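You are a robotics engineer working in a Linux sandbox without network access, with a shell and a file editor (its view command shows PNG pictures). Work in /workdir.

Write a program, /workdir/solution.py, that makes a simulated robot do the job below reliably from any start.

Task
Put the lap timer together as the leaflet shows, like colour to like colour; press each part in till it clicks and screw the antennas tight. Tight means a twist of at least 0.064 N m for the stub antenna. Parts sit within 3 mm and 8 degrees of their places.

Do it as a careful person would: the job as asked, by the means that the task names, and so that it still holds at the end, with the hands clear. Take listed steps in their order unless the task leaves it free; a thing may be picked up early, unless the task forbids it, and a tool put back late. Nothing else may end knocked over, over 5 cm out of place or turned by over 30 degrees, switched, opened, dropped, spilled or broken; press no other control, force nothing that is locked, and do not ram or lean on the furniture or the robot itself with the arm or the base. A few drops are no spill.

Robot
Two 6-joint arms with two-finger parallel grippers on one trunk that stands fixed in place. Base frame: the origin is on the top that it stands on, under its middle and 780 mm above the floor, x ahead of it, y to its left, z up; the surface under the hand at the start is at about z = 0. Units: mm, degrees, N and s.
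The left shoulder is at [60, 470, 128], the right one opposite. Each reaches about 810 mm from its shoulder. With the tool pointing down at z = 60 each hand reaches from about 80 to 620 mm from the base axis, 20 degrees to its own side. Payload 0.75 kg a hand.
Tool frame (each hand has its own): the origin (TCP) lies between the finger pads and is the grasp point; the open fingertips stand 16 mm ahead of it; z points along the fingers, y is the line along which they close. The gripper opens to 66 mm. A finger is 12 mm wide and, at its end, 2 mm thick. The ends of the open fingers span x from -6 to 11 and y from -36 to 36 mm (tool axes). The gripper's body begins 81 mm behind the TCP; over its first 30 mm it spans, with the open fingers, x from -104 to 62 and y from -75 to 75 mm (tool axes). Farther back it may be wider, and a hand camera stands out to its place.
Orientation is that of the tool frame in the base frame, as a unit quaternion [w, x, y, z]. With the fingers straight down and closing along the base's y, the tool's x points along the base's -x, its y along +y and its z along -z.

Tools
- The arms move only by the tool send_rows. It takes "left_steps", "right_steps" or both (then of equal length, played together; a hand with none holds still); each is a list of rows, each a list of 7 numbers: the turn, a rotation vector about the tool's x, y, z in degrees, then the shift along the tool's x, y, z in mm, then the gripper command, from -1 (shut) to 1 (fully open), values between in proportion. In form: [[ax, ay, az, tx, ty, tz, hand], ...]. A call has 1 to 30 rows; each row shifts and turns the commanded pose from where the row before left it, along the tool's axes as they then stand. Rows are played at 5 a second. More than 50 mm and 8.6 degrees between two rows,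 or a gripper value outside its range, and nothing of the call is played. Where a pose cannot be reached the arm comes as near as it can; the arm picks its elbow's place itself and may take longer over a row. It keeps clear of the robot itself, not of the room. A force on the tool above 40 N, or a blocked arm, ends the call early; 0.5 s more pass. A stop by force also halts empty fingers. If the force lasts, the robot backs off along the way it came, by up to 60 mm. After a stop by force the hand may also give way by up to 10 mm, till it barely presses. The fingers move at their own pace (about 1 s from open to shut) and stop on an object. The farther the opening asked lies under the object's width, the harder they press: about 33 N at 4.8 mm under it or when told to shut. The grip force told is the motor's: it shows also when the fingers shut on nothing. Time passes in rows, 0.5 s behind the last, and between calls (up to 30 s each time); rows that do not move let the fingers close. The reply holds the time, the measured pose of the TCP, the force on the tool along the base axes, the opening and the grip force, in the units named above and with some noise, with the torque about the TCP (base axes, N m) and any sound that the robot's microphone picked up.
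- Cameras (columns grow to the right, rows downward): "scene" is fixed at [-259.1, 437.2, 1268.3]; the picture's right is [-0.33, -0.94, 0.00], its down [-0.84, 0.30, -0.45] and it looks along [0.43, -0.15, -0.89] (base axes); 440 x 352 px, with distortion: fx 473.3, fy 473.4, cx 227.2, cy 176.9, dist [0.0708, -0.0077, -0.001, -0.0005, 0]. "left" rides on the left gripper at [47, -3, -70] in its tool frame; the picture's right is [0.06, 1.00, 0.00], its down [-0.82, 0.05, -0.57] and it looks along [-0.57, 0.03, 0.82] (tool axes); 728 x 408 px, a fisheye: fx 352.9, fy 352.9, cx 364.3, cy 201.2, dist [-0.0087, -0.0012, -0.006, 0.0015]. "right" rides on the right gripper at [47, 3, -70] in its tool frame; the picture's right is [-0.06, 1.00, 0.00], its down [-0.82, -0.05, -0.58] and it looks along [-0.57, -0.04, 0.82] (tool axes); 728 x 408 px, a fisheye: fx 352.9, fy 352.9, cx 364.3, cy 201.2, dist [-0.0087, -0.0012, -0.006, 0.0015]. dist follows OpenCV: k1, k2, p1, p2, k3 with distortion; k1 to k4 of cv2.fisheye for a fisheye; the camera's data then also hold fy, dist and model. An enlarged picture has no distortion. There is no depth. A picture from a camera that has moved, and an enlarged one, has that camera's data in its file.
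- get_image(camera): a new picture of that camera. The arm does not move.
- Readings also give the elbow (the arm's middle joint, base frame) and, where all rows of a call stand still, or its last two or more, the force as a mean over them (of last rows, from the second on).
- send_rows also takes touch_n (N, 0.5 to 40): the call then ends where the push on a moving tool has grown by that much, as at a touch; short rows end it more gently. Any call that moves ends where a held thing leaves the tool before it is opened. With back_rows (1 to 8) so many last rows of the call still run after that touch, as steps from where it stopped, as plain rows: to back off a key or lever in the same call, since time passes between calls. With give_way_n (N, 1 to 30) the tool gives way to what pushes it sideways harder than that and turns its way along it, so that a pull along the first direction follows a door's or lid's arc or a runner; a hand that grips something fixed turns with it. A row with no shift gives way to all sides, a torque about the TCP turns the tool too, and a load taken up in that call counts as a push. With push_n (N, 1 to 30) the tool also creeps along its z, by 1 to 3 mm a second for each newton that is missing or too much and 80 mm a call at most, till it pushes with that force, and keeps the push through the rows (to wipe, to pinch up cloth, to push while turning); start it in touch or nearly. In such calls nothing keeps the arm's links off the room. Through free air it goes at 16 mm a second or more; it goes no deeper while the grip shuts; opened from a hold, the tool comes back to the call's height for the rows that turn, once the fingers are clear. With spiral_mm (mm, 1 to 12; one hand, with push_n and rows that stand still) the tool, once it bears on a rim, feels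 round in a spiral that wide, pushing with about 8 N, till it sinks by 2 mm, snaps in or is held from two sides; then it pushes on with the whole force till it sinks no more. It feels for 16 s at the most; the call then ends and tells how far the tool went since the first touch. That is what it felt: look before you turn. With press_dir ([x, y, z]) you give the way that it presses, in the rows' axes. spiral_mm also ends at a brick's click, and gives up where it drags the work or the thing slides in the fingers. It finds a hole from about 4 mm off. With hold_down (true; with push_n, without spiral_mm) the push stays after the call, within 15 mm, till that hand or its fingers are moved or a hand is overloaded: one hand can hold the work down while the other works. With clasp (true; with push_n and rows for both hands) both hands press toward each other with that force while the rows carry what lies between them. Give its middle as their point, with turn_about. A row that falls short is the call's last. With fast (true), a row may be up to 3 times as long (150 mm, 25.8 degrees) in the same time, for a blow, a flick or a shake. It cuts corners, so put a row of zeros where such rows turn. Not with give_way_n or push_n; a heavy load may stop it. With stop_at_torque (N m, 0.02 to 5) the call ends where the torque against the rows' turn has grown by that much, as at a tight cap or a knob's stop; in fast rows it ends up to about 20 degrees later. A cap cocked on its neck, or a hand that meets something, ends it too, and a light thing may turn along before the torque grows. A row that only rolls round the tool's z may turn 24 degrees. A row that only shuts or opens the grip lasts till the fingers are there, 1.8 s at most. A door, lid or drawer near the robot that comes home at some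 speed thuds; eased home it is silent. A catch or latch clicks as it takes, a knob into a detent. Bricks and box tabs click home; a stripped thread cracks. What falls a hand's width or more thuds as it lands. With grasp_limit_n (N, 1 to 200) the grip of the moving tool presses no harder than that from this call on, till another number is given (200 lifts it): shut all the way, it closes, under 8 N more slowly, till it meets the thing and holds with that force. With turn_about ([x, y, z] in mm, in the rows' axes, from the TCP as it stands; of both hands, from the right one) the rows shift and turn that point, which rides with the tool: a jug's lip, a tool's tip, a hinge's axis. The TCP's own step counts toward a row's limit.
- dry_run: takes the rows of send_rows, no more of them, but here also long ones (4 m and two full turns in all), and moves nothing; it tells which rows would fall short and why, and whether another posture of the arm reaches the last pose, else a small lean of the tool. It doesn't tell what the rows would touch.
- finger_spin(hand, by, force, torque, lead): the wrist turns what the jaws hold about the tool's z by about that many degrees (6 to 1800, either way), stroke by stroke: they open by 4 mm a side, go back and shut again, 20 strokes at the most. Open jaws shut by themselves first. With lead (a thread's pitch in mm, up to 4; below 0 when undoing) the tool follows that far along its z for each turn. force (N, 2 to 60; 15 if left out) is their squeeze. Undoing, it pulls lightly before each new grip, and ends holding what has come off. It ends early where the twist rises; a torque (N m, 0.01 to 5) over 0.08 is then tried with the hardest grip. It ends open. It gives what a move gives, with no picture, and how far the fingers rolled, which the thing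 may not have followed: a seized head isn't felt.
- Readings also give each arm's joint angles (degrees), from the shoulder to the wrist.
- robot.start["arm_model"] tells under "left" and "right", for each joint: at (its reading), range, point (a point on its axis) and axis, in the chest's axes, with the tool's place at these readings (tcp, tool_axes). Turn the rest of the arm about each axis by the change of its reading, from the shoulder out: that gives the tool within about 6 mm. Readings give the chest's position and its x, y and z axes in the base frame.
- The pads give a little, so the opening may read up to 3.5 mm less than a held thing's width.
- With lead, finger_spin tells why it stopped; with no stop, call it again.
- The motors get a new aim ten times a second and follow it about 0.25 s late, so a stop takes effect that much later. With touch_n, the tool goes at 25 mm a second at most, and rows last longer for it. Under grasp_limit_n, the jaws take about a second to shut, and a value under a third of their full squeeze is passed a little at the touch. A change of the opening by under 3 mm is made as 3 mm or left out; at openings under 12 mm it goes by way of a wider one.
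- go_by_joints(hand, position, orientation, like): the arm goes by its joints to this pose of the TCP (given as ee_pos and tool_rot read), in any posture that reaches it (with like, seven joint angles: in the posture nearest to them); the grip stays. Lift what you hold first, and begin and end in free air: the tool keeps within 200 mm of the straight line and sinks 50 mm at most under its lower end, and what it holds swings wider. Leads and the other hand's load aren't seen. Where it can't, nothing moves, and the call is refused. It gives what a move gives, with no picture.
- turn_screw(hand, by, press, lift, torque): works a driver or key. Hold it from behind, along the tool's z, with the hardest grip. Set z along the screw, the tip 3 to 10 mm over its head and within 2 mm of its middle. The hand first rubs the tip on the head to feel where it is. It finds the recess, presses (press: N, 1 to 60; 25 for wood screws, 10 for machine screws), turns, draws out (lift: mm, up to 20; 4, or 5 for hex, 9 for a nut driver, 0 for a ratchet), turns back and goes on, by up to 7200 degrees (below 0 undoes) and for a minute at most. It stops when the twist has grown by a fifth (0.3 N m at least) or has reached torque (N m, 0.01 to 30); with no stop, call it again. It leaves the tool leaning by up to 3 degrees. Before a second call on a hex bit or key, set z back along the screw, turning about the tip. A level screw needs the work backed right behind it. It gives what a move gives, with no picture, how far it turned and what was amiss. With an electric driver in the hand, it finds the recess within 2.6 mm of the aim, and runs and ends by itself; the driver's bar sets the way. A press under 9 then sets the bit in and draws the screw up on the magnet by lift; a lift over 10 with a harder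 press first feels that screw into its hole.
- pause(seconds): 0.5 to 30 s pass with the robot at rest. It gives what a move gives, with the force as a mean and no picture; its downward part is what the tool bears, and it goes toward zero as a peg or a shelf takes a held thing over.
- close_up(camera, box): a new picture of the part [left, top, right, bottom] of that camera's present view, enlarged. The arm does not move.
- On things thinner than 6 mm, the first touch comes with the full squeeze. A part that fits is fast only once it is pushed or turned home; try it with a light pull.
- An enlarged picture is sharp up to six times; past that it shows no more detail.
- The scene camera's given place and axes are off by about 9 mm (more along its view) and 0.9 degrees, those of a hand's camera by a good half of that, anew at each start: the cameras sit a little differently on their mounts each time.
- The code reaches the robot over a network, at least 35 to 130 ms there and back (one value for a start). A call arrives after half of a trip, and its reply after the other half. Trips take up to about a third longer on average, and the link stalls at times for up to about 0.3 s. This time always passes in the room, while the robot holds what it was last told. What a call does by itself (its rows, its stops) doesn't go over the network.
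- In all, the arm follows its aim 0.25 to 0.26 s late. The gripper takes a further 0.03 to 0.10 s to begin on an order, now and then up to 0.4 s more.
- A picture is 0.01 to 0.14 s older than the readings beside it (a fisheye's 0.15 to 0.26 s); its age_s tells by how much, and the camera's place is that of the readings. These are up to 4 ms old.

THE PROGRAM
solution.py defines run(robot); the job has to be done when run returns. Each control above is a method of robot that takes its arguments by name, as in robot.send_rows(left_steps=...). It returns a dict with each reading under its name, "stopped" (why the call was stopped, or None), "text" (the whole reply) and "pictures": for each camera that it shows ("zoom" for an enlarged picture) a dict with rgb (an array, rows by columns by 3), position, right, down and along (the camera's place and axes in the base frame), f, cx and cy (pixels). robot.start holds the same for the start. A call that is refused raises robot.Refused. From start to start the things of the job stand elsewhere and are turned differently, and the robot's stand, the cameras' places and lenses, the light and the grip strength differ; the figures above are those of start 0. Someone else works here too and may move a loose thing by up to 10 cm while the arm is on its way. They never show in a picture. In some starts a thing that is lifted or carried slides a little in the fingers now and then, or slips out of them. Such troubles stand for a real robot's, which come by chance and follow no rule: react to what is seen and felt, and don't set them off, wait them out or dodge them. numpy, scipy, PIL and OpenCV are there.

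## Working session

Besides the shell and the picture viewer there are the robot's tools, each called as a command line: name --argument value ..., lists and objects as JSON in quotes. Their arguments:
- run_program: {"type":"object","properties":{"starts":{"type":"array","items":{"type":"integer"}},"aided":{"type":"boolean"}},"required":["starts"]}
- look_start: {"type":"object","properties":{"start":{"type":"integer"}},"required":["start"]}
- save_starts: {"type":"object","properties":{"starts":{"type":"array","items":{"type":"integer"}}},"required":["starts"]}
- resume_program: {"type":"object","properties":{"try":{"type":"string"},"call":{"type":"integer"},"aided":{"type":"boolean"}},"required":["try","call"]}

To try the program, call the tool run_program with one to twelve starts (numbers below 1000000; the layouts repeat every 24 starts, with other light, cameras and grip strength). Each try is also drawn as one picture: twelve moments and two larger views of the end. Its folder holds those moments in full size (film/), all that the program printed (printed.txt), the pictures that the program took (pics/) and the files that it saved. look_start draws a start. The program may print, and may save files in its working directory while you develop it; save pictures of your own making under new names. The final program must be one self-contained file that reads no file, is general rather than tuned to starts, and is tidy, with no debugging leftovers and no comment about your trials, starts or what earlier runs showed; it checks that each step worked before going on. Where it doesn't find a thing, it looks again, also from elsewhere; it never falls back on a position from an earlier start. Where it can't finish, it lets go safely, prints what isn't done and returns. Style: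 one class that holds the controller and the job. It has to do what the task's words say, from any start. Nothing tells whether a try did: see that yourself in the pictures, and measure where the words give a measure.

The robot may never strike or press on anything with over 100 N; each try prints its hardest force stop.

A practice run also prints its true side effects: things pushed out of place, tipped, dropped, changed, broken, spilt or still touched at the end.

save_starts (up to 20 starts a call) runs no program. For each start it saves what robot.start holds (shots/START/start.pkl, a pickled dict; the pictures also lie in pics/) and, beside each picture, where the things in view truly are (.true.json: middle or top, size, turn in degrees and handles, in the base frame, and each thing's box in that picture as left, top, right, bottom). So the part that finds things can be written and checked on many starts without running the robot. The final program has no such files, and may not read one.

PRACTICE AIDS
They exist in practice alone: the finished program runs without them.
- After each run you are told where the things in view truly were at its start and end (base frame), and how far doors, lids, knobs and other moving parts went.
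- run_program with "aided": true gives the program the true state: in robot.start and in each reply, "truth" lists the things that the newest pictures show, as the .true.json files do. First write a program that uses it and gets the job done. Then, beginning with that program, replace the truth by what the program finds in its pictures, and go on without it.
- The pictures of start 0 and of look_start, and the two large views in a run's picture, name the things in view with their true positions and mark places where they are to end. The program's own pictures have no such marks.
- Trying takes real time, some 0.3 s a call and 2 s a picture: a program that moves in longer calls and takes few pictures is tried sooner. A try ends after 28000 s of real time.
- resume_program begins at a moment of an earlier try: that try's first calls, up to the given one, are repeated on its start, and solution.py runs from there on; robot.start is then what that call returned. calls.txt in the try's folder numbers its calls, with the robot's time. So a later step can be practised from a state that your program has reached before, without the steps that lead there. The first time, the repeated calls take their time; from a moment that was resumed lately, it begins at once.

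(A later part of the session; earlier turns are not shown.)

run_program --starts '[171,172,173,174,175,176,177,178,180,181,182,212]'

```text
start 171: the program ran to its end; ended at 1016 s after 637 calls; force stops 0; side effects: none; picture: runs/065_start171/film.png
truly, at the start (base frame, mm): red receiver card middle [193.0, 42.0, 24.0], turned -90.0 degrees; yellow receiver card middle [193.0, 134.0, 24.0], turned -90.0 degrees; green receiver card middle [193.0, -4.0, 24.0], turned -90.0 degrees; blue receiver card middle [193.0, 88.0, 24.0], turned -90.0 degrees; processor card middle [239.0, 107.0, 24.0], turned -90.0 degrees; round beeper middle [173.0, 225.0, 11.0], turned -142.0 degrees; purple cell middle [436.0, 25.0, 9.0], turned 46.0 degrees; purple cell middle [149.0, 311.0, 9.0], turned -76.0 degrees; timer hood middle [327.0, 484.0, 32.0], turned -167.0 degrees; stub antenna middle [353.0, 134.0, 39.0], turned -90.0 degrees; stub antenna middle [353.0, 88.0, 39.0], turned -90.0 degrees; stub antenna middle [353.0, 42.0, 39.0], turned -90.0 degrees; stub antenna middle [353.0, -4.0, 39.0], turned -90.0 degrees; timer parts rack middle [272.0, 65.0, 10.0], turned -90.0 degrees; flight battery middle [367.0, -250.0, 19.0], turned -90.0 degrees; anticlockwise spare propeller middle [482.0, -191.0, 4.0], turned -90.0 degrees
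truly, at the end (base frame, mm): red receiver card middle [303.0, 355.0, 32.0], turned -89.0 degrees; yellow receiver card middle [304.0, 317.0, 31.0], turned -89.0 degrees; green receiver card middle [305.0, 279.0, 32.0], turned -88.0 degrees; blue receiver card middle [306.0, 241.0, 32.0], turned -88.0 degrees; processor card middle [270.0, 324.0, 31.0], turned -88.0 degrees; round beeper middle [274.0, 246.0, 23.0], turned -126.0 degrees; purple cell middle [234.0, 335.0, 23.0], turned -88.0 degrees; purple cell middle [236.0, 257.0, 23.0], turned -88.0 degrees; timer hood middle [270.0, 297.0, 43.0], turned 92.0 degrees; stub antenna middle [347.0, 366.0, 63.0], turned -69.0 degrees; stub antenna middle [348.0, 322.0, 63.0], turned -136.0 degrees; stub antenna middle [350.0, 278.0, 63.0], turned -104.0 degrees; stub antenna middle [351.0, 234.0, 63.0], turned -121.0 degrees; spare motor middle [311.0, -453.0, 20.0], turned -35.0 degrees; spare motor middle [305.0, -497.0, 20.0], turned -110.0 degrees; flight battery middle [367.0, -350.0, 19.0], turned -90.0 degrees
The lap timer is put together.

start 172: the program ran to its end; ended at 1137 s after 778 calls; force stops 0; side effects: none; picture: runs/065_start172/film.png
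truly, at the start (base frame, mm): red receiver card middle [193.0, 42.0, 24.0], turned -90.0 degrees; yellow receiver card middle [193.0, 134.0, 24.0], turned -90.0 degrees; green receiver card middle [193.0, -4.0, 24.0], turned -90.0 degrees; blue receiver card middle [193.0, 88.0, 24.0], turned -90.0 degrees; processor card middle [239.0, 107.0, 24.0], turned -90.0 degrees; round beeper middle [96.0, 246.0, 11.0], turned -158.0 degrees; purple cell middle [399.0, 49.0, 9.0], turned -88.0 degrees; purple cell middle [441.0, -27.0, 9.0], turned -79.0 degrees; timer hood middle [308.0, 504.0, 32.0], turned 24.0 degrees; stub antenna middle [353.0, 134.0, 39.0], turned -90.0 degrees; stub antenna middle [353.0, 88.0, 39.0], turned -90.0 degrees; stub antenna middle [353.0, 42.0, 39.0], turned -90.0 degrees; stub antenna middle [353.0, -4.0, 39.0], turned -90.0 degrees; timer leaflet middle [557.0, 376.0, 133.0], turned -97.0 degrees; timer base middle [297.0, 290.0, 18.0], turned -90.0 degrees; timer parts rack middle [272.0, 65.0, 10.0], turned -90.0 degrees
truly, at the end (base frame, mm): processor card middle [271.0, 329.0, 31.0], turned -89.0 degrees; purple cell middle [236.0, 341.0, 23.0], turned -90.0 degrees; purple cell middle [237.0, 263.0, 23.0], turned -89.0 degrees; timer hood middle [271.0, 302.0, 43.0], turned -89.0 degrees; stub antenna middle [350.0, 369.0, 63.0], turned -89.0 degrees; stub antenna middle [350.0, 325.0, 63.0], turned -104.0 degrees; stub antenna middle [351.0, 281.0, 63.0], turned -132.0 degrees; stub antenna middle [351.0, 237.0, 63.0], turned -81.0 degrees; spare motor middle [311.0, -453.0, 20.0], turned -35.0 degrees; timer leaflet middle [557.0, 376.0, 133.0], turned -97.0 degrees; spare motor middle [305.0, -497.0, 20.0], turned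 -110.0 degrees; flight battery middle [367.0, -350.0, 19.0], turned -90.0 degrees; teal battery's plug middle [367.0, -392.0, 5.0], turned -90.0 degrees; spare parts tray middle [277.0, -505.0, 9.0], turned -90.0 degrees; spare arm middle [267.0, -505.0, 5.0], turned -90.0 degrees; spare motor middle [307.0, -540.0, 20.0], turned -90.0 degrees
Trouble: the beeper is not where it was.
The lap timer is put together.

start 173: the program ran to its end; ended at 987 s after 644 calls; force stops 0; side effects: none; picture: runs/065_start173/film.png
truly, at the start (base frame, mm): red receiver card middle [243.0, 60.0, 24.0], turned -94.0 degrees; yellow receiver card middle [250.0, 152.0, 24.0], turned -94.0 degrees; green receiver card middle [240.0, 15.0, 24.0], turned -94.0 degrees; blue receiver card middle [247.0, 106.0, 24.0], turned -94.0 degrees; processor card middle [293.0, 122.0, 24.0], turned -94.0 degrees; round beeper middle [222.0, 279.0, 11.0], turned 138.0 degrees; purple cell middle [438.0, 0.0, 9.0], turned 72.0 degrees; purple cell middle [199.0, 160.0, 9.0], turned 62.0 degrees; timer hood middle [285.0, 488.0, 32.0], turned 145.0 degrees; stub antenna middle [409.0, 141.0, 39.0], turned -94.0 degrees; stub antenna middle [406.0, 95.0, 39.0], turned -94.0 degrees; stub antenna middle [403.0, 49.0, 39.0], turned -94.0 degrees; stub antenna middle [400.0, 3.0, 39.0], turned -94.0 degrees; timer parts rack middle [323.0, 78.0, 10.0], turned -94.0 degrees; timer base middle [347.0, 290.0, 18.0], turned -90.0 degrees; flight battery middle [417.0, -250.0, 19.0], turned -90.0 degrees
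truly, at the end (base frame, mm): red receiver card middle [363.0, 352.0, 31.0], turned -91.0 degrees; yellow receiver card middle [362.0, 314.0, 31.0], turned -91.0 degrees; green receiver card middle [361.0, 276.0, 31.0], turned -91.0 degrees; blue receiver card middle [360.0, 238.0, 31.0], turned -91.0 degrees; processor card middle [327.0, 323.0, 31.0], turned -91.0 degrees; round beeper middle [328.0, 245.0, 23.0], turned 140.0 degrees; purple cell middle [292.0, 336.0, 23.0], turned -92.0 degrees; purple cell middle [290.0, 258.0, 23.0], turned -92.0 degrees; timer hood middle [326.0, 296.0, 43.0], turned 89.0 degrees; stub antenna middle [407.0, 360.0, 63.0], turned -69.0 degrees; stub antenna middle [406.0, 316.0, 63.0], turned -92.0 degrees; stub antenna middle [405.0, 272.0, 63.0], turned -140.0 degrees; stub antenna middle [403.0, 228.0, 63.0], turned -129.0 degrees; spare motor middle [361.0, -453.0, 20.0], turned -35.0 degrees; spare motor middle [355.0, -497.0, 20.0], turned -110.0 degrees; spare arm middle [289.0, -505.0, 5.0], turned -90.0 degrees
The lap timer is put together.

start 174: the program ran to its end; ended at 1148 s after 745 calls; force stops 0; side effects: none; picture: runs/065_start174/film.png
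truly, at the start (base frame, mm): red receiver card middle [193.0, 42.0, 24.0], turned -90.0 degrees; yellow receiver card middle [193.0, 134.0, 24.0], turned -90.0 degrees; green receiver card middle [193.0, -4.0, 24.0], turned -90.0 degrees; blue receiver card middle [193.0, 88.0, 24.0], turned -90.0 degrees; processor card middle [238.0, 107.0, 24.0], turned -90.0 degrees; round beeper middle [249.0, 186.0, 11.0], turned -178.0 degrees; purple cell middle [177.0, 202.0, 9.0], turned 113.0 degrees; purple cell middle [147.0, 70.0, 9.0], turned -113.0 degrees; timer hood middle [232.0, 498.0, 32.0], turned 94.0 degrees; stub antenna middle [353.0, 134.0, 39.0], turned -90.0 degrees; stub antenna middle [353.0, 88.0, 39.0], turned -90.0 degrees; stub antenna middle [353.0, 42.0, 39.0], turned -90.0 degrees; stub antenna middle [353.0, -4.0, 39.0], turned -90.0 degrees; charger start key middle [501.0, -473.0, 42.0], slid to -0.0 (shut 0.0, open 2.0); charger mode dial middle [509.0, -534.0, 49.0], turned to 0.0 degrees (shut 0.0, open 270.0); orange battery's plug middle [541.0, -534.0, 66.0], turned -90.0 degrees
truly, at the end (base frame, mm): red receiver card middle [315.0, 350.0, 31.0], turned -90.0 degrees; yellow receiver card middle [315.0, 312.0, 31.0], turned -90.0 degrees; blue receiver card middle [315.0, 236.0, 31.0], turned -90.0 degrees; processor card middle [280.0, 320.0, 31.0], turned -90.0 degrees; round beeper middle [283.0, 242.0, 23.0], turned -135.0 degrees; purple cell middle [245.0, 332.0, 23.0], turned -90.0 degrees; purple cell middle [245.0, 254.0, 23.0], turned -90.0 degrees; timer hood middle [280.0, 293.0, 43.0], turned 90.0 degrees; stub antenna middle [359.0, 359.0, 63.0], turned -89.0 degrees; stub antenna middle [359.0, 315.0, 63.0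], turned -102.0 degrees; stub antenna middle [359.0, 271.0, 63.0], turned -90.0 degrees; stub antenna middle [359.0, 227.0, 63.0], turned -101.0 degrees; spare motor middle [312.0, -453.0, 20.0], turned -35.0 degrees; spare motor middle [305.0, -497.0, 20.0], turned -110.0 degrees; flight battery middle [367.0, -350.0, 19.0], turned -90.0 degrees; timer leaflet middle [567.0, 363.0, 133.0], turned -85.0 degrees
truly, parts that move: charger start key slides from 0 (shut) to 2 (open) mm: -0 at the start, -0 to -0 on the way, -0 at the end; charger mode dial turns from 0 (shut) to 270 (open) degrees: 0 at the start, 0 to 0 on the way, 0 at the end
Trouble: the beeper is not where it was.
The lap timer is put together.

start 175: the program ran to its end; ended at 999 s after 622 calls; force stops 0; side effects: none; picture: runs/065_start175/film.png
truly, at the start (base frame, mm): red receiver card middle [156.0, 67.0, 24.0], turned -94.0 degrees; yellow receiver card middle [162.0, 159.0, 24.0], turned -94.0 degrees; green receiver card middle [153.0, 21.0, 24.0], turned -94.0 degrees; blue receiver card middle [159.0, 113.0, 24.0], turned -94.0 degrees; processor card middle [205.0, 129.0, 24.0], turned -94.0 degrees; round beeper middle [422.0, 69.0, 11.0], turned -178.0 degrees; purple cell middle [158.0, 318.0, 9.0], turned 110.0 degrees; purple cell middle [397.0, 136.0, 9.0], turned -101.0 degrees; timer hood middle [254.0, 513.0, 32.0], turned -79.0 degrees; stub antenna middle [321.0, 149.0, 39.0], turned -94.0 degrees; stub antenna middle [318.0, 103.0, 39.0], turned -94.0 degrees; stub antenna middle [316.0, 57.0, 39.0], turned -94.0 degrees; stub antenna middle [313.0, 11.0, 39.0], turned -94.0 degrees; charger start key middle [501.0, -473.0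, 42.0], slid to -0.0 (shut 0.0, open 2.0); charger mode dial middle [509.0, -534.0, 49.0], turned to 0.0 degrees (shut 0.0, open 270.0); charging tile middle [409.0, -498.0, 3.0], turned -90.0 degrees
truly, at the end (base frame, mm): red receiver card middle [303.0, 359.0, 32.0], turned -90.0 degrees; yellow receiver card middle [303.0, 321.0, 32.0], turned -89.0 degrees; blue receiver card middle [305.0, 245.0, 32.0], turned -89.0 degrees; processor card middle [269.0, 328.0, 31.0], turned -89.0 degrees; round beeper middle [273.0, 251.0, 23.0], turned -146.0 degrees; purple cell middle [234.0, 262.0, 23.0], turned -89.0 degrees; purple cell middle [233.0, 340.0, 23.0], turned -89.0 degrees; timer hood middle [269.0, 301.0, 43.0], turned -89.0 degrees; stub antenna middle [347.0, 369.0, 63.0], turned -89.0 degrees; stub antenna middle [347.0, 325.0, 63.0], turned -85.0 degrees; stub antenna middle [348.0, 281.0, 63.0], turned -89.0 degrees; stub antenna middle [349.0, 237.0, 63.0], turned -89.0 degrees; spare motor middle [312.0, -453.0, 20.0], turned -35.0 degrees; spare motor middle [305.0, -497.0, 20.0], turned -110.0 degrees; flight battery middle [367.0, -350.0, 19.0], turned -90.0 degrees; teal battery's plug middle [367.0, -392.0, 5.0], turned -90.0 degrees
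truly, parts that move: charger start key slides from 0 (shut) to 2 (open) mm: -0 at the start, -0 to -0 on the way, -0 at the end; charger mode dial turns from 0 (shut) to 270 (open) degrees: 0 at the start, 0 to 0 on the way, 0 at the end
The lap timer is put together.

start 176: the program ran to its end; ended at 1072 s after 688 calls; force stops 0; side effects: none; picture: runs/065_start176/film.png
truly, at the start (base frame, mm): red receiver card middle [193.0, 42.0, 24.0], turned -90.0 degrees; yellow receiver card middle [193.0, 134.0, 24.0], turned -90.0 degrees; green receiver card middle [193.0, -4.0, 24.0], turned -90.0 degrees; blue receiver card middle [193.0, 88.0, 24.0], turned -90.0 degrees; processor card middle [238.0, 107.0, 24.0], turned -90.0 degrees; round beeper middle [240.0, 15.0, 16.0], turned -90.0 degrees; purple cell middle [186.0, 178.0, 9.0], turned -175.0 degrees; purple cell middle [152.0, 8.0, 9.0], turned 78.0 degrees; timer hood middle [332.0, 549.0, 32.0], turned 82.0 degrees; stub antenna middle [353.0, 134.0, 39.0], turned -90.0 degrees; stub antenna middle [353.0, 88.0, 39.0], turned -90.0 degrees; stub antenna middle [353.0, 42.0, 39.0], turned -90.0 degrees; stub antenna middle [353.0, -4.0, 39.0], turned -90.0 degrees; timer parts rack middle [272.0, 65.0, 10.0], turned -90.0 degrees; timer leaflet middle [579.0, 355.0, 133.0], turned -85.0 degrees; timer base middle [297.0, 290.0, 18.0], turned -90.0 degrees
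truly, at the end (base frame, mm): red receiver card middle [310.0, 355.0, 32.0], turned -93.0 degrees; yellow receiver card middle [309.0, 317.0, 31.0], turned -92.0 degrees; green receiver card middle [306.0, 279.0, 32.0], turned -92.0 degrees; blue receiver card middle [305.0, 241.0, 32.0], turned -92.0 degrees; processor card middle [274.0, 326.0, 31.0], turned -92.0 degrees; round beeper middle [273.0, 248.0, 23.0], turned -69.0 degrees; purple cell middle [239.0, 340.0, 23.0], turned -92.0 degrees; purple cell middle [236.0, 262.0, 23.0], turned -92.0 degrees; timer hood middle [272.0, 299.0, 43.0], turned 88.0 degrees; stub antenna middle [354.0, 362.0, 63.0], turned -62.0 degrees; stub antenna middle [352.0, 318.0, 63.0], turned -141.0 degrees; stub antenna middle [350.0, 274.0, 63.0], turned -100.0 degrees; stub antenna middle [349.0, 230.0, 63.0], turned -139.0 degrees; spare motor middle [312.0, -453.0, 20.0], turned -35.0 degrees; flight battery middle [367.0, -350.0, 19.0], turned -90.0 degrees; spare motor middle [305.0, -497.0, 20.0], turned -110.0 degrees
The lap timer is put together.

start 177: the program ran to its end; ended at 983 s after 637 calls; force stops 0; side effects: none; picture: runs/065_start177/film.png
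truly, at the start (base frame, mm): red receiver card middle [206.0, 44.0, 24.0], turned -88.0 degrees; yellow receiver card middle [202.0, 136.0, 24.0], turned -88.0 degrees; green receiver card middle [208.0, -2.0, 24.0], turned -88.0 degrees; blue receiver card middle [204.0, 90.0, 24.0], turned -88.0 degrees; processor card middle [249.0, 111.0, 24.0], turned -88.0 degrees; round beeper middle [165.0, 247.0, 11.0], turned 121.0 degrees; purple cell middle [446.0, 8.0, 9.0], turned -175.0 degrees; purple cell middle [355.0, -36.0, 9.0], turned 1.0 degrees; timer hood middle [307.0, 544.0, 32.0], turned -105.0 degrees; stub antenna middle [362.0, 143.0, 39.0], turned -88.0 degrees; stub antenna middle [364.0, 97.0, 39.0], turned -88.0 degrees; stub antenna middle [366.0, 51.0, 39.0], turned -88.0 degrees; stub antenna middle [368.0, 5.0, 39.0], turned -88.0 degrees; timer parts rack middle [284.0, 71.0, 10.0], turned -88.0 degrees; timer base middle [297.0, 290.0, 18.0], turned -90.0 degrees; timer leaflet middle [526.0, 406.0, 133.0], turned -95.0 degrees
truly, at the end (base frame, mm): red receiver card middle [309.0, 355.0, 31.0], turned -90.0 degrees; yellow receiver card middle [309.0, 316.0, 32.0], turned -91.0 degrees; green receiver card middle [309.0, 279.0, 31.0], turned -90.0 degrees; blue receiver card middle [309.0, 240.0, 32.0], turned -89.0 degrees; processor card middle [274.0, 324.0, 31.0], turned -90.0 degrees; round beeper middle [277.0, 246.0, 23.0], turned 134.0 degrees; purple cell middle [239.0, 258.0, 23.0], turned -89.0 degrees; purple cell middle [238.0, 336.0, 23.0], turned -90.0 degrees; timer hood middle [274.0, 297.0, 43.0], turned -90.0 degrees; stub antenna middle [352.0, 364.0, 63.0], turned -59.0 degrees; stub antenna middle [353.0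, 320.0, 63.0], turned -95.0 degrees; stub antenna middle [353.0, 276.0, 63.0], turned -87.0 degrees; stub antenna middle [353.0, 232.0, 63.0], turned -136.0 degrees; timer leaflet middle [526.0, 406.0, 133.0], turned -95.0 degrees; spare motor middle [311.0, -453.0, 20.0], turned -35.0 degrees; spare motor middle [305.0, -497.0, 20.0], turned -110.0 degrees
The lap timer is put together.

start 178: the program ran to its end; ended at 1142 s after 764 calls; force stops 0; side effects: none; picture: runs/065_start178/film.png
truly, at the start (base frame, mm): red receiver card middle [210.0, 62.0, 24.0], turned -96.0 degrees; yellow receiver card middle [220.0, 154.0, 24.0], turned -96.0 degrees; green receiver card middle [206.0, 17.0, 24.0], turned -96.0 degrees; blue receiver card middle [215.0, 108.0, 24.0], turned -96.0 degrees; processor card middle [262.0, 123.0, 24.0], turned -96.0 degrees; round beeper middle [155.0, 71.0, 11.0], turned -9.0 degrees; purple cell middle [163.0, 259.0, 9.0], turned 156.0 degrees; purple cell middle [307.0, 28.0, 22.0], turned -96.0 degrees; timer hood middle [290.0, 527.0, 32.0], turned -117.0 degrees; stub antenna middle [379.0, 138.0, 39.0], turned -96.0 degrees; stub antenna middle [374.0, 92.0, 39.0], turned -96.0 degrees; stub antenna middle [370.0, 47.0, 39.0], turned -96.0 degrees; stub antenna middle [365.0, 1.0, 39.0], turned -96.0 degrees; charger start key middle [501.0, -473.0, 42.0], slid to -0.0 (shut 0.0, open 2.0); charger mode dial middle [509.0, -534.0, 49.0], turned to 0.0 degrees (shut 0.0, open 270.0); charging tile middle [409.0, -498.0, 3.0], turned -90.0 degrees
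truly, at the end (base frame, mm): red receiver card middle [305.0, 357.0, 31.0], turned -88.0 degrees; yellow receiver card middle [306.0, 319.0, 32.0], turned -89.0 degrees; blue receiver card middle [308.0, 243.0, 32.0], turned -88.0 degrees; processor card middle [271.0, 326.0, 31.0], turned -89.0 degrees; purple cell middle [236.0, 337.0, 23.0], turned -89.0 degrees; purple cell middle [238.0, 259.0, 23.0], turned -89.0 degrees; timer hood middle [272.0, 299.0, 43.0], turned -89.0 degrees; stub antenna middle [349.0, 367.0, 63.0], turned -58.0 degrees; stub antenna middle [350.0, 323.0, 63.0], turned -102.0 degrees; stub antenna middle [351.0, 279.0, 63.0], turned -168.0 degrees; stub antenna middle [352.0, 235.0, 63.0], turned -142.0 degrees; spare motor middle [312.0, -453.0, 20.0], turned -35.0 degrees; flight battery middle [367.0, -350.0, 19.0], turned -90.0 degrees; spare motor middle [305.0, -497.0, 20.0], turned -110.0 degrees; teal battery's plug middle [367.0, -392.0, 5.0], turned -90.0 degrees; spare parts tray middle [277.0, -505.0, 9.0], turned -90.0 degrees
truly, parts that move: charger start key slides from 0 (shut) to 2 (open) mm: -0 at the start, -0 to -0 on the way, -0 at the end; charger mode dial turns from 0 (shut) to 270 (open) degrees: 0 at the start, 0 to 0 on the way, 0 at the end
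Trouble: the beeper is not where it was.
The lap timer is put together.

start 180: the program ran to its end; ended at 878 s after 610 calls; force stops 5, the hardest at 49 N; side effects: none; picture: runs/065_start180/film.png
truly, at the start (base frame, mm): red receiver card middle [181.0, 64.0, 24.0], turned -97.0 degrees; yellow receiver card middle [191.0, 155.0, 24.0], turned -97.0 degrees; green receiver card middle [175.0, 18.0, 24.0], turned -97.0 degrees; blue receiver card middle [186.0, 110.0, 24.0], turned -97.0 degrees; processor card middle [233.0, 123.0, 24.0], turned -97.0 degrees; round beeper middle [493.0, 49.0, 11.0], turned 167.0 degrees; purple cell middle [288.0, 123.0, 22.0], turned -97.0 degrees; purple cell middle [291.0, -35.0, 18.0], turned -83.0 degrees; timer hood middle [234.0, 498.0, 32.0], turned -96.0 degrees; stub antenna middle [350.0, 137.0, 39.0], turned -97.0 degrees; stub antenna middle [345.0, 91.0, 39.0], turned -97.0 degrees; stub antenna middle [340.0, 45.0, 39.0], turned -97.0 degrees; stub antenna middle [334.0, 0.0, 39.0], turned -97.0 degrees; timer leaflet middle [528.0, 350.0, 133.0], turned -81.0 degrees; charger start key middle [501.0, -473.0, 42.0], slid to -0.0 (shut 0.0, open 2.0); charger mode dial middle [509.0, -534.0, 49.0], turned to 0.0 degrees (shut 0.0, open 270.0)
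truly, at the end (base frame, mm): red receiver card middle [291.0, 344.0, 32.0], turned -97.0 degrees; yellow receiver card middle [287.0, 307.0, 32.0], turned -97.0 degrees; green receiver card middle [283.0, 269.0, 32.0], turned -98.0 degrees; blue receiver card middle [279.0, 230.0, 32.0], turned -97.0 degrees; processor card middle [254.0, 318.0, 31.0], turned -97.0 degrees; round beeper middle [248.0, 240.0, 23.0], turned 142.0 degrees; purple cell middle [294.0, 144.0, 22.0], turned -102.0 degrees; purple cell middle [286.0, -31.0, 16.0], turned -75.0 degrees; timer hood middle [234.0, 498.0, 32.0], turned -96.0 degrees; stub antenna middle [356.0, 147.0, 39.0], turned -101.0 degrees; stub antenna middle [347.0, 101.0, 39.0], turned -101.0 degrees; stub antenna middle [338.0, 56.0, 39.0], turned -101.0 degrees; stub antenna middle [329.0, 11.0, 39.0], turned -101.0 degrees; timer leaflet middle [528.0, 350.0, 133.0], turned -81.0 degrees; spare motor middle [312.0, -453.0, 20.0], turned -35.0 degrees; spare motor middle [305.0, -497.0, 20.0], turned -110.0 degrees
truly, parts that move: charger start key slides from 0 (shut) to 2 (open) mm: -0 at the start, -0 to -0 on the way, -0 at the end; charger mode dial turns from 0 (shut) to 270 (open) degrees: 0 at the start, 0 to 0 on the way, 0 at the end
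Trouble: the processor did not click.
Trouble: the arm met something on its way.
Trouble: the arm met something on its way.
Trouble: the arm met something on its way.
Trouble: the beeper needs a new grip.
Trouble: the hand did not get to the cell.
Trouble: the hand did not get to the cell.
Trouble: the hand did not get to the cell.
Trouble: the hand did not get to the cell.
Trouble: the hand did not get to the cell.
Trouble: the hand did not get to the cell.
Trouble: the hand did not get to the cell.
Trouble: the hand did not get to the cell.
Trouble: the hand did not get to the cell.
Trouble: the hand did not get to the cell.
Trouble: the hand did not get to the cell.
Trouble: the hand did not get to the cell.
Trouble: the hand did not get to the cell.
Trouble: the hand did not get to the cell.
Trouble: the hand did not get to the cell.
Not fitted: cell, cell, hood, antenna, antenna, antenna, antenna.

start 181: the program ran to its end; ended at 1026 s after 683 calls; force stops 0; side effects: none; picture: runs/065_start181/film.png
truly, at the start (base frame, mm): red receiver card middle [211.0, 52.0, 24.0], turned -89.0 degrees; yellow receiver card middle [210.0, 144.0, 24.0], turned -89.0 degrees; green receiver card middle [212.0, 6.0, 24.0], turned -89.0 degrees; blue receiver card middle [210.0, 98.0, 24.0], turned -89.0 degrees; processor card middle [255.0, 118.0, 24.0], turned -89.0 degrees; round beeper middle [150.0, -13.0, 11.0], turned 143.0 degrees; purple cell middle [401.0, 63.0, 9.0], turned -88.0 degrees; purple cell middle [288.0, 111.0, 22.0], turned 90.0 degrees; timer hood middle [320.0, 479.0, 32.0], turned 160.0 degrees; stub antenna middle [370.0, 147.0, 39.0], turned -89.0 degrees; stub antenna middle [370.0, 101.0, 39.0], turned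 -89.0 degrees; stub antenna middle [371.0, 55.0, 39.0], turned -89.0 degrees; stub antenna middle [372.0, 9.0, 39.0], turned -89.0 degrees; timer parts rack middle [289.0, 76.0, 10.0], turned -89.0 degrees; timer base middle [297.0, 290.0, 18.0], turned -90.0 degrees; anticlockwise spare propeller middle [482.0, -191.0, 4.0], turned -90.0 degrees
truly, at the end (base frame, mm): red receiver card middle [299.0, 359.0, 32.0], turned -90.0 degrees; yellow receiver card middle [301.0, 321.0, 32.0], turned -89.0 degrees; green receiver card middle [302.0, 283.0, 32.0], turned -88.0 degrees; blue receiver card middle [303.0, 245.0, 31.0], turned -88.0 degrees; processor card middle [266.0, 327.0, 31.0], turned -88.0 degrees; round beeper middle [271.0, 250.0, 23.0], turned 38.0 degrees; purple cell middle [233.0, 260.0, 23.0], turned -88.0 degrees; purple cell middle [230.0, 338.0, 23.0], turned -88.0 degrees; timer hood middle [266.0, 301.0, 43.0], turned 92.0 degrees; stub antenna middle [343.0, 369.0, 63.0], turned -66.0 degrees; stub antenna middle [344.0, 325.0, 63.0], turned -102.0 degrees; stub antenna middle [346.0, 281.0, 63.0], turned -157.0 degrees; stub antenna middle [347.0, 237.0, 63.0], turned -130.0 degrees; spare motor middle [311.0, -453.0, 20.0], turned -35.0 degrees; spare motor middle [305.0, -497.0, 20.0], turned -110.0 degrees; flight battery middle [367.0, -350.0, 19.0], turned -90.0 degrees
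The lap timer is put together.

start 182: the program ran to its end; ended at 954 s after 635 calls; force stops 0; side effects: none; picture: runs/065_start182/film.png
truly, at the start (base frame, mm): red receiver card middle [193.0, 42.0, 24.0], turned -90.0 degrees; yellow receiver card middle [193.0, 134.0, 24.0], turned -90.0 degrees; green receiver card middle [193.0, -4.0, 24.0], turned -90.0 degrees; blue receiver card middle [193.0, 88.0, 24.0], turned -90.0 degrees; processor card middle [238.0, 107.0, 24.0], turned -90.0 degrees; round beeper middle [147.0, 84.0, 11.0], turned 4.0 degrees; purple cell middle [154.0, 185.0, 9.0], turned 179.0 degrees; purple cell middle [231.0, -44.0, 18.0], turned 93.0 degrees; timer hood middle [397.0, 521.0, 32.0], turned -114.0 degrees; stub antenna middle [353.0, 134.0, 39.0], turned -90.0 degrees; stub antenna middle [353.0, 88.0, 39.0], turned -90.0 degrees; stub antenna middle [353.0, 42.0, 39.0], turned -90.0 degrees; stub antenna middle [353.0, -4.0, 39.0], turned -90.0 degrees; charger start key middle [501.0, -473.0, 42.0], slid to -0.0 (shut 0.0, open 2.0); charger mode dial middle [509.0, -534.0, 49.0], turned to 0.0 degrees (shut 0.0, open 270.0); charging tile middle [409.0, -498.0, 3.0], turned -90.0 degrees
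truly, at the end (base frame, mm): red receiver card middle [306.0, 356.0, 31.0], turned -89.0 degrees; yellow receiver card middle [306.0, 318.0, 32.0], turned -90.0 degrees; green receiver card middle [306.0, 280.0, 32.0], turned -89.0 degrees; blue receiver card middle [306.0, 242.0, 32.0], turned -89.0 degrees; processor card middle [271.0, 325.0, 31.0], turned -90.0 degrees; round beeper middle [275.0, 247.0, 23.0], turned 8.0 degrees; purple cell middle [237.0, 259.0, 23.0], turned -89.0 degrees; purple cell middle [236.0, 337.0, 23.0], turned -89.0 degrees; timer hood middle [271.0, 298.0, 43.0], turned -89.0 degrees; stub antenna middle [349.0, 365.0, 63.0], turned -73.0 degrees; stub antenna middle [350.0, 321.0, 63.0], turned -84.0 degrees; stub antenna middle [350.0, 277.0, 63.0], turned -117.0 degrees; stub antenna middle [351.0, 233.0, 63.0], turned -81.0 degrees; spare motor middle [312.0, -453.0, 20.0], turned -35.0 degrees; spare motor middle [305.0, -497.0, 20.0], turned -110.0 degrees; flight battery middle [367.0, -350.0, 19.0], turned -90.0 degrees
truly, parts that move: charger start key slides from 0 (shut) to 2 (open) mm: -0 at the start, -0 to -0 on the way, -0 at the end; charger mode dial turns from 0 (shut) to 270 (open) degrees: 0 at the start, 0 to 0 on the way, 0 at the end
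Trouble: the cell is not where it was.
The lap timer is put together.

start 212: the program ran to its end; ended at 986 s after 669 calls; force stops 0; side effects: none; picture: runs/065_start212/film.png
truly, at the start (base frame, mm): red receiver card middle [154.0, 67.0, 24.0], turned -89.0 degrees; yellow receiver card middle [153.0, 159.0, 24.0], turned -89.0 degrees; green receiver card middle [155.0, 21.0, 24.0], turned -89.0 degrees; blue receiver card middle [154.0, 113.0, 24.0], turned -89.0 degrees; processor card middle [199.0, 132.0, 24.0], turned -89.0 degrees; round beeper middle [526.0, 30.0, 11.0], turned 121.0 degrees; purple cell middle [254.0, 139.0, 22.0], turned -89.0 degrees; purple cell middle [255.0, 43.0, 22.0], turned -89.0 degrees; timer hood middle [317.0, 504.0, 32.0], turned -148.0 degrees; stub antenna middle [313.0, 161.0, 39.0], turned -89.0 degrees; stub antenna middle [314.0, 115.0, 39.0], turned -89.0 degrees; stub antenna middle [314.0, 69.0, 39.0], turned -89.0 degrees; stub antenna middle [315.0, 23.0, 39.0], turned -89.0 degrees; timer parts rack middle [233.0, 91.0, 10.0], turned -89.0 degrees; timer leaflet middle [578.0, 351.0, 133.0], turned -96.0 degrees; timer base middle [297.0, 290.0, 18.0], turned -90.0 degrees
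truly, at the end (base frame, mm): red receiver card middle [305.0, 357.0, 31.0], turned -90.0 degrees; yellow receiver card middle [305.0, 319.0, 32.0], turned -91.0 degrees; green receiver card middle [305.0, 281.0, 32.0], turned -90.0 degrees; blue receiver card middle [304.0, 243.0, 32.0], turned -90.0 degrees; processor card middle [271.0, 327.0, 31.0], turned -91.0 degrees; round beeper middle [272.0, 249.0, 23.0], turned 164.0 degrees; purple cell middle [235.0, 262.0, 23.0], turned -91.0 degrees; purple cell middle [235.0, 340.0, 23.0], turned -90.0 degrees; timer hood middle [270.0, 300.0, 43.0], turned 89.0 degrees; stub antenna middle [349.0, 366.0, 63.0], turned -67.0 degrees; stub antenna middle [349.0, 322.0, 63.0], turned -105.0 degrees; stub antenna middle [349.0, 278.0, 63.0], turned -153.0 degrees; stub antenna middle [348.0, 234.0, 63.0], turned -87.0 degrees; spare motor middle [311.0, -453.0, 20.0], turned -35.0 degrees; spare motor middle [305.0, -497.0, 20.0], turned -110.0 degrees; flight battery middle [367.0, -350.0, 19.0], turned -90.0 degrees
The lap timer is put together.
```

```bash
cd /workdir; wc -l solution.py; ls runs/065_start180 | head; cat runs/065_start180/printed.txt | head -40
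```

```text
1632 solution.py
calls.txt
film
film.png
pics
printed.txt
solution.py
Trouble: the processor did not click.
Trouble: the arm met something on its way.
Trouble: the arm met something on its way.
Trouble: the arm met something on its way.
Trouble: the beeper needs a new grip.
Trouble: the hand did not get to the cell.
Trouble: the hand did not get to the cell.
Trouble: the hand did not get to the cell.
Trouble: the hand did not get to the cell.
Trouble: the hand did not get to the cell.
Trouble: the hand did not get to the cell.
Trouble: the hand did not get to the cell.
Trouble: the hand did not get to the cell.
Trouble: the hand did not get to the cell.
Trouble: the hand did not get to the cell.
Trouble: the hand did not get to the cell.
Trouble: the hand did not get to the cell.
Trouble: the hand did not get to the cell.
Trouble: the hand did not get to the cell.
Trouble: the hand did not get to the cell.
Not fitted: cell, cell, hood, antenna, antenna, antenna, antenna.
```

View /workdir/runs/065_start180/film.png

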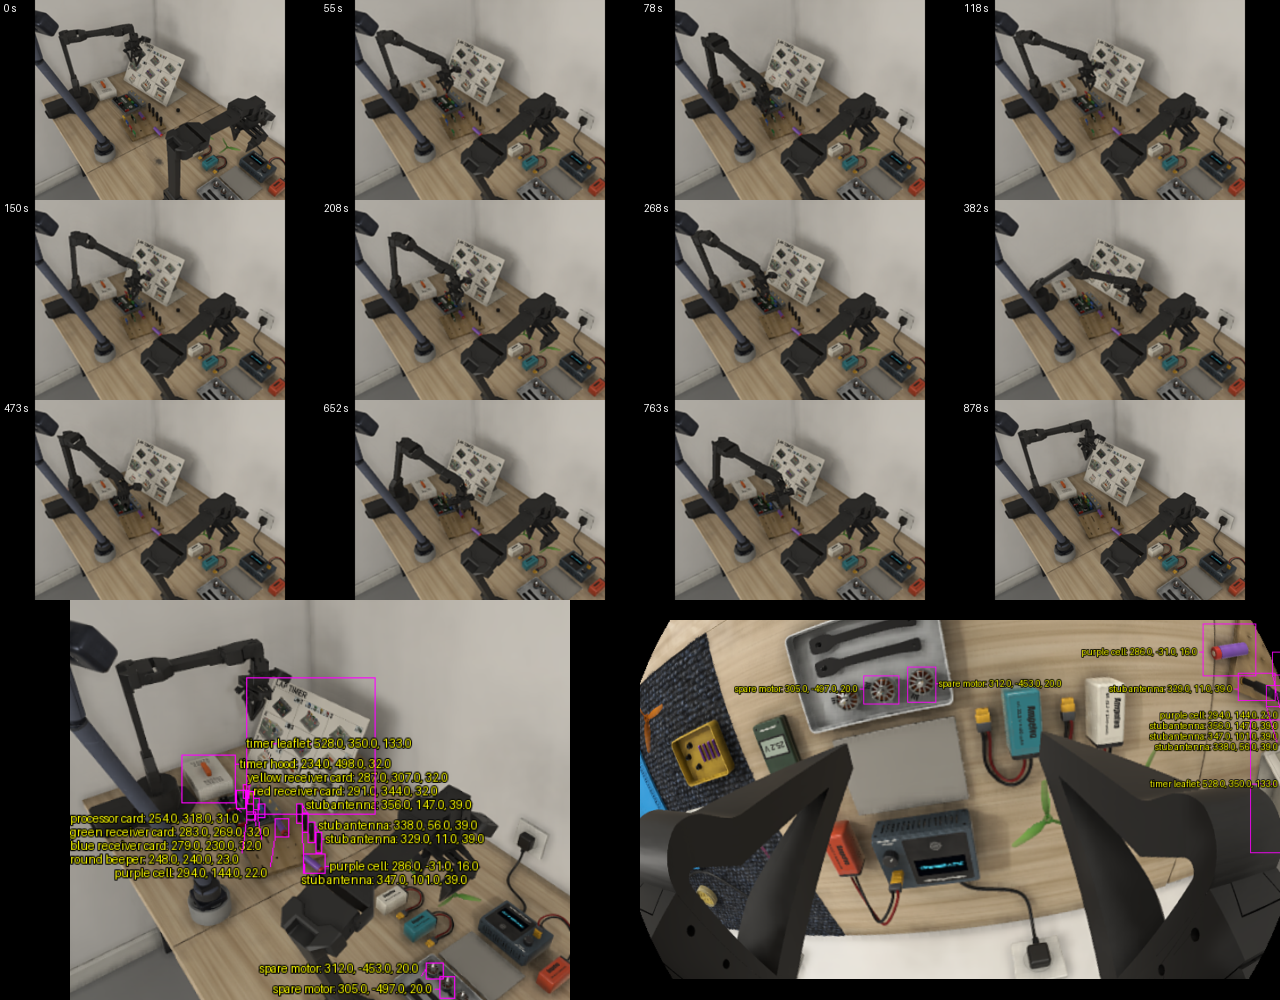

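```bash
cd /workdir; wc -l runs/065_start180/calls.txt; head -5 runs/065_start180/calls.txt | cut -c1-250; grep -n -i -E "stop|force|block" runs/065_start180/calls.txt | cut -c1-260 | head -40; ls runs/065_start180/pics | wc -l; ls runs/065_start180/film
```

```text
610 runs/065_start180/calls.txt
1 1.7 s send_rows
2 3.1 s send_rows
3 3.1 s close_up
4 3.7 s close_up
5 10.4 s send_rows
348
00_0s.png
01_55s.png
02_78s.png
03_118s.png
04_150s.png
05_208s.png
06_268s.png
07_382s.png
08_473s.png
09_652s.png
10_763s.png
11_878s.png
```

```bash
cd /workdir; cmp solution.py runs/065_start180/solution.py && echo same; grep -n -E "open\(|imwrite|np\.load|pickle|truth|dbg|print\(" solution.py; grep -n "did not get to\|met something" solution.py
```

```text
same
1609:            print(f"Trouble: {trouble}.")
1628:        print("Not fitted: " + ", ".join(left) + "." if left else "The lap timer is put together.")
708:            raise RuntimeError("the arm met something on its way")
1292:            raise RuntimeError(f"the hand did not get to the {part.name}")
```

```bash
cd /workdir; sed -n 670,760p solution.py; sed -n 1235,1310p solution.py; sed -n 1570,1632p solution.py
```

```text
            count = int(count * turn / 8.5) + 1

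    def rows(self, poses):
        steps = [twist(inv(a) @ b).tolist() for a, b in zip(poses, poses[1:])]
        return [step[3:] + step[:3] + [self.grip] for step in steps]

    def still(self, count):
        return [[0.0] * 6 + [self.grip]] * count

    def send(self, rows, **options):
        """Play rows; tells whether they all ran."""
        for first in range(0, len(rows), 30):
            self.take_readings(self.robot.send_rows(**{self.side + "_steps": rows[first:first + 30]}, **options))
            self.clicked = self.clicked or "snap" in self.reply["text"]
            if self.reply["stopped"]:
                self.slack[:] = 0
                return False
        return True

    def within_reach(self, pose):
        """A pose or, where the arm is too short for it, the same place with the hand leant towards the shoulder."""
        upper, fore, hand = self.links
        for _ in range(40):
            reach = pose[:3, 3] - hand * pose[:3, 2] - self.shoulder
            if norm(reach) > upper + fore - 6:
                pose = shifted(pose, np.r_[0, 0, 0, 0.5 * unit(np.cross(pose[:3, 2], reach))])
        return pose

    def move(self, goal, step=40, hold=1, touching=False):
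        """Go straight to a pose. On short ways each joint is first sent on by as much as friction holds it back."""
        start, goal, jacobian = self.read, self.within_reach(self.levelled(goal, -1)), self.jacobian()
        turns = np.linalg.solve(jacobian, gap(goal, start))
        way = np.clip(turns * np.maximum(norm(jacobian[:3], axis=0), 0.6) / 0.8, -1, 1) * (np.abs(turns).max() < 15)
        lead = np.abs(way) * (np.sign(way) * FRICTION - self.slack)
        begin, end = (shifted(pose, jacobian @ lead) for pose in (start, goal))
        ran = self.send(self.rows([start, *self.line(begin, end, step)]) + self.still(hold))
        self.check_grip()
        if not ran:
            raise RuntimeError("the arm met something on its way")
        turns, left = (np.linalg.solve(self.jacobian(), gap(goal, pose)) for pose in (start, self.read))
        self.slack = np.clip(self.slack + lead + left, -2, 2)
        if not touching:
            followed = np.sign(turns) * (turns - left) > 0.08
            self.slack = np.where(followed, np.sign(turns) * FRICTION, np.clip(self.slack, -FRICTION, FRICTION))

    def bears(self):
        return self.reply[self.side + "_force"][2] > 13

    def settle(self, goal, within):
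        """Creep up to a pose till the readings agree with it, or till the hand bears on something."""
        for _ in range(6):
            self.move(goal, 8)
            if norm(gap(goal, self.tool)[:3] * (1, 1, 0.5)) < within or self.bears():
                break

    def set_grip(self, width, force=200):
        self.grip = float(np.clip(width / 33 - 1, -1, 1))
        self.send(self.still(3), grasp_limit_n=force)

    def check_grip(self):
        part = self.held
        if part and self.reply["stopped"]:
            self.send(self.still(4))
        if part and self.width < part.size - 6:
            self.lose(part)
            raise RuntimeError(f"the {part.name} slipped out of the fingers")

    # What is where

    def pose_of(self, item):
        if item.on is None:
            return item.pose
        carrier = self.tool if item.on is self.hand else item.on.pose
        return None if carrier is None else carrier @ item.pose

    def put(self, item, pose, on=None):
        item.on, item.missing = on, pose is None
        item.pose = pose if on is None else inv(self.tool if on is self.hand else on.pose) @ pose
        self.held = next((part for part in self.parts if part.on is self.hand), None)

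    def lose(self, item):
        """Mark a thing as missing. The base and the rack keep their poses, so that the hand keeps clear of them."""
        item.last_seen, item.missing = self.pose_of(item), True
        if item is not self.base and item is not self.rack:
            self.put(item, None)

    def at_seat(self, part, pose):
        return norm(gap(pose, self.base.pose @ part.seat)[:3]) < 10 and not fallen(part, pose)

    def load(self, holder):
        return [part for part in self.parts if part.on is holder]
                else:
                    cost += self.seating(part, grip, best.cost - cost)
                if cost < best.cost - 1e-6:
                    best = SimpleNamespace(cost=cost, open=turn @ grip.open, shut=turn @ grip.shut,
                                           opening=grip.opening, detour=detour)
                    part.size = grip.size
        best.cost += 120 * sum(norm(old[:3, 3] - pose[:3, 3]) < 35 for old in part.tried)
        if best.cost > CRAMPED and part.name == "cell":
            best = self.choose_shove(part, best)
        if best.open is None:
            self.lose(part)
            raise RuntimeError(f"the {part.name} lies so that it cannot be gripped")
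        return best

    def sight(self, part, search):
        """Take a close look at a part that is about to be gripped.

        In a hole it may have come to lean, and a row of like edges, as the hood's vents, may lock a fit one edge off.
        """
        def refit(pose, deviations, search):
            return self.refit(view, part, pose, leeway(pose, frame(apply(pose, part.keys[0][1])), deviations), search)

        view, holder = self.look(), part.on
        steady = holder is not None and self.confirm(view, holder, search)
        pose = rested(part, self.pose_of(part))
        loose = np.array([10, 10, 4, part.rock, part.rock, 8]) * (1 if search > 25 else 0.4)
        found = refit(pose, (1.5, 1.5, 1, 0.7, 0.7, 2), 0) if steady else refit(pose, loose, search)
        if found.score < 0.85 and holder is None:
            found = max([found] + [refit(found.pose @ frame((0, y, 0)), loose, 0) for y in (-6, 6)], key=merit)
        elif found.score < 0.55:
            loose[3:5] = loose[2]
            other = max((refit(lean, loose, search) for lean in leaning(pose)), key=merit)
            if other.score > max(0.6, found.score + 0.15):
                found, steady = other, steady and holder is self.base
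        if found.score < 0.45 or holder and fallen(part, found.pose) or not self.right_way_round(view, part, found.pose):
            self.lose(part)
            if holder is not None and not steady:
                self.lose(holder)
            raise RuntimeError(f"the {part.name} is not where it was")
        self.put(part, found.pose, holder if steady or holder is self.base else None)

    def reach_round(self, part, grip):
        """Bring the open fingers round a part, by sight."""
        part.tried.append(self.pose_of(part) @ grip)
        self.move(backed(self.pose_of(part) @ grip, 24), 12)
        self.sight(part, 20)
        if self.width < part.size + 12:
            self.settle(backed(self.pose_of(part) @ grip, 20), 1)
        self.move(backed(self.pose_of(part) @ grip, 5), 12)
        for _ in range(3):
            if not self.bears():
                self.settle(self.pose_of(part) @ grip, 0.8)
            self.sight(part, 20)
            miss = gap(self.pose_of(part) @ grip, self.tool)[:3]
            if norm(miss) < 1.5 or self.bears():
                break
        if norm(miss * (0.7, 0.7, 1)) > 3.5:
            raise RuntimeError(f"the hand did not get to the {part.name}")

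    def approach(self, part):
        """Bring the open hand over a part and choose the grip; a loose part is looked for anew from there.

        A fallen part shows poorly to a slanted hand; it is left to the close look to tell whether it is still there.
        """
        def hover():
            grip = self.choose_grip(part)
            self.grip = grip.opening / 33 - 1
            self.travel(backed(self.pose_of(part) @ grip.open, 55 if part.on else 85))
            return grip

        if part.on:
            part.on.pose = part.on.seen_close
        grip = hover()
        for _ in range(0 if part.on else 3):
            self.lose(part)
            views = self.overview(), self.look()

    def with_right_arm(self, step, *arguments):
        self.withdraw()
        self.use("right")
        self.attempt(step, *arguments)
        any(self.attempt(self.withdraw) for _ in range(2))
        self.use("left")

    def install(self, part):
        if self.base.missing:
            if self.held is self.hood:
                self.set_down()
            self.find(self.base)
        if part.on is self.rack and self.rack.pose is None:
            self.find(self.rack)
        if part.missing:
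            self.attempt(self.find, part)
        if self.astray(part):
            self.with_right_arm(self.fetch, part)
            if self.astray(part):
                raise RuntimeError(f"the {part.name} was not brought back")
        if part is not self.held and not (part.threaded and part.on is self.base):
            self.pick(part)
        if part is self.held:
            self.set_on_post(part) if part.threaded else self.press_in(part)
        if part.threaded and part.on is self.base:
            self.screw_tight(part)

    def withdraw(self):
        if self.held:
            self.set_down()
        self.travel(PARKED[self.side])

    def attempt(self, step, *arguments):
        """Try a step; where it goes wrong, say so and take the empty hand out of the way."""
        try:
            step(*arguments)
            return True
        except (RuntimeError, self.robot.Refused) as trouble:
            print(f"Trouble: {trouble}.")
            self.slack[:] = 0
            if not self.held and self.tool[2, 3] < 150:
                self.send(self.rows(self.line(self.read, backed(self.read, 45), 12)))
            return False

    def run(self):
        self.use("right")
        self.attempt(self.move, PARKED["right"])
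        self.use("left")
        if any(self.attempt(self.survey) for _ in range(2)):
            for part in self.parts:
                for _ in range(15):
                    if not part.done:
                        self.attempt(self.install, part)
                if not part.done:
                    break
        any(self.attempt(self.withdraw) for _ in range(2))
        left = [part.name for part in self.parts if not part.done]
        print("Not fitted: " + ", ".join(left) + "." if left else "The lap timer is put together.")


def run(robot):
    LapTimerJob(robot).run()
```

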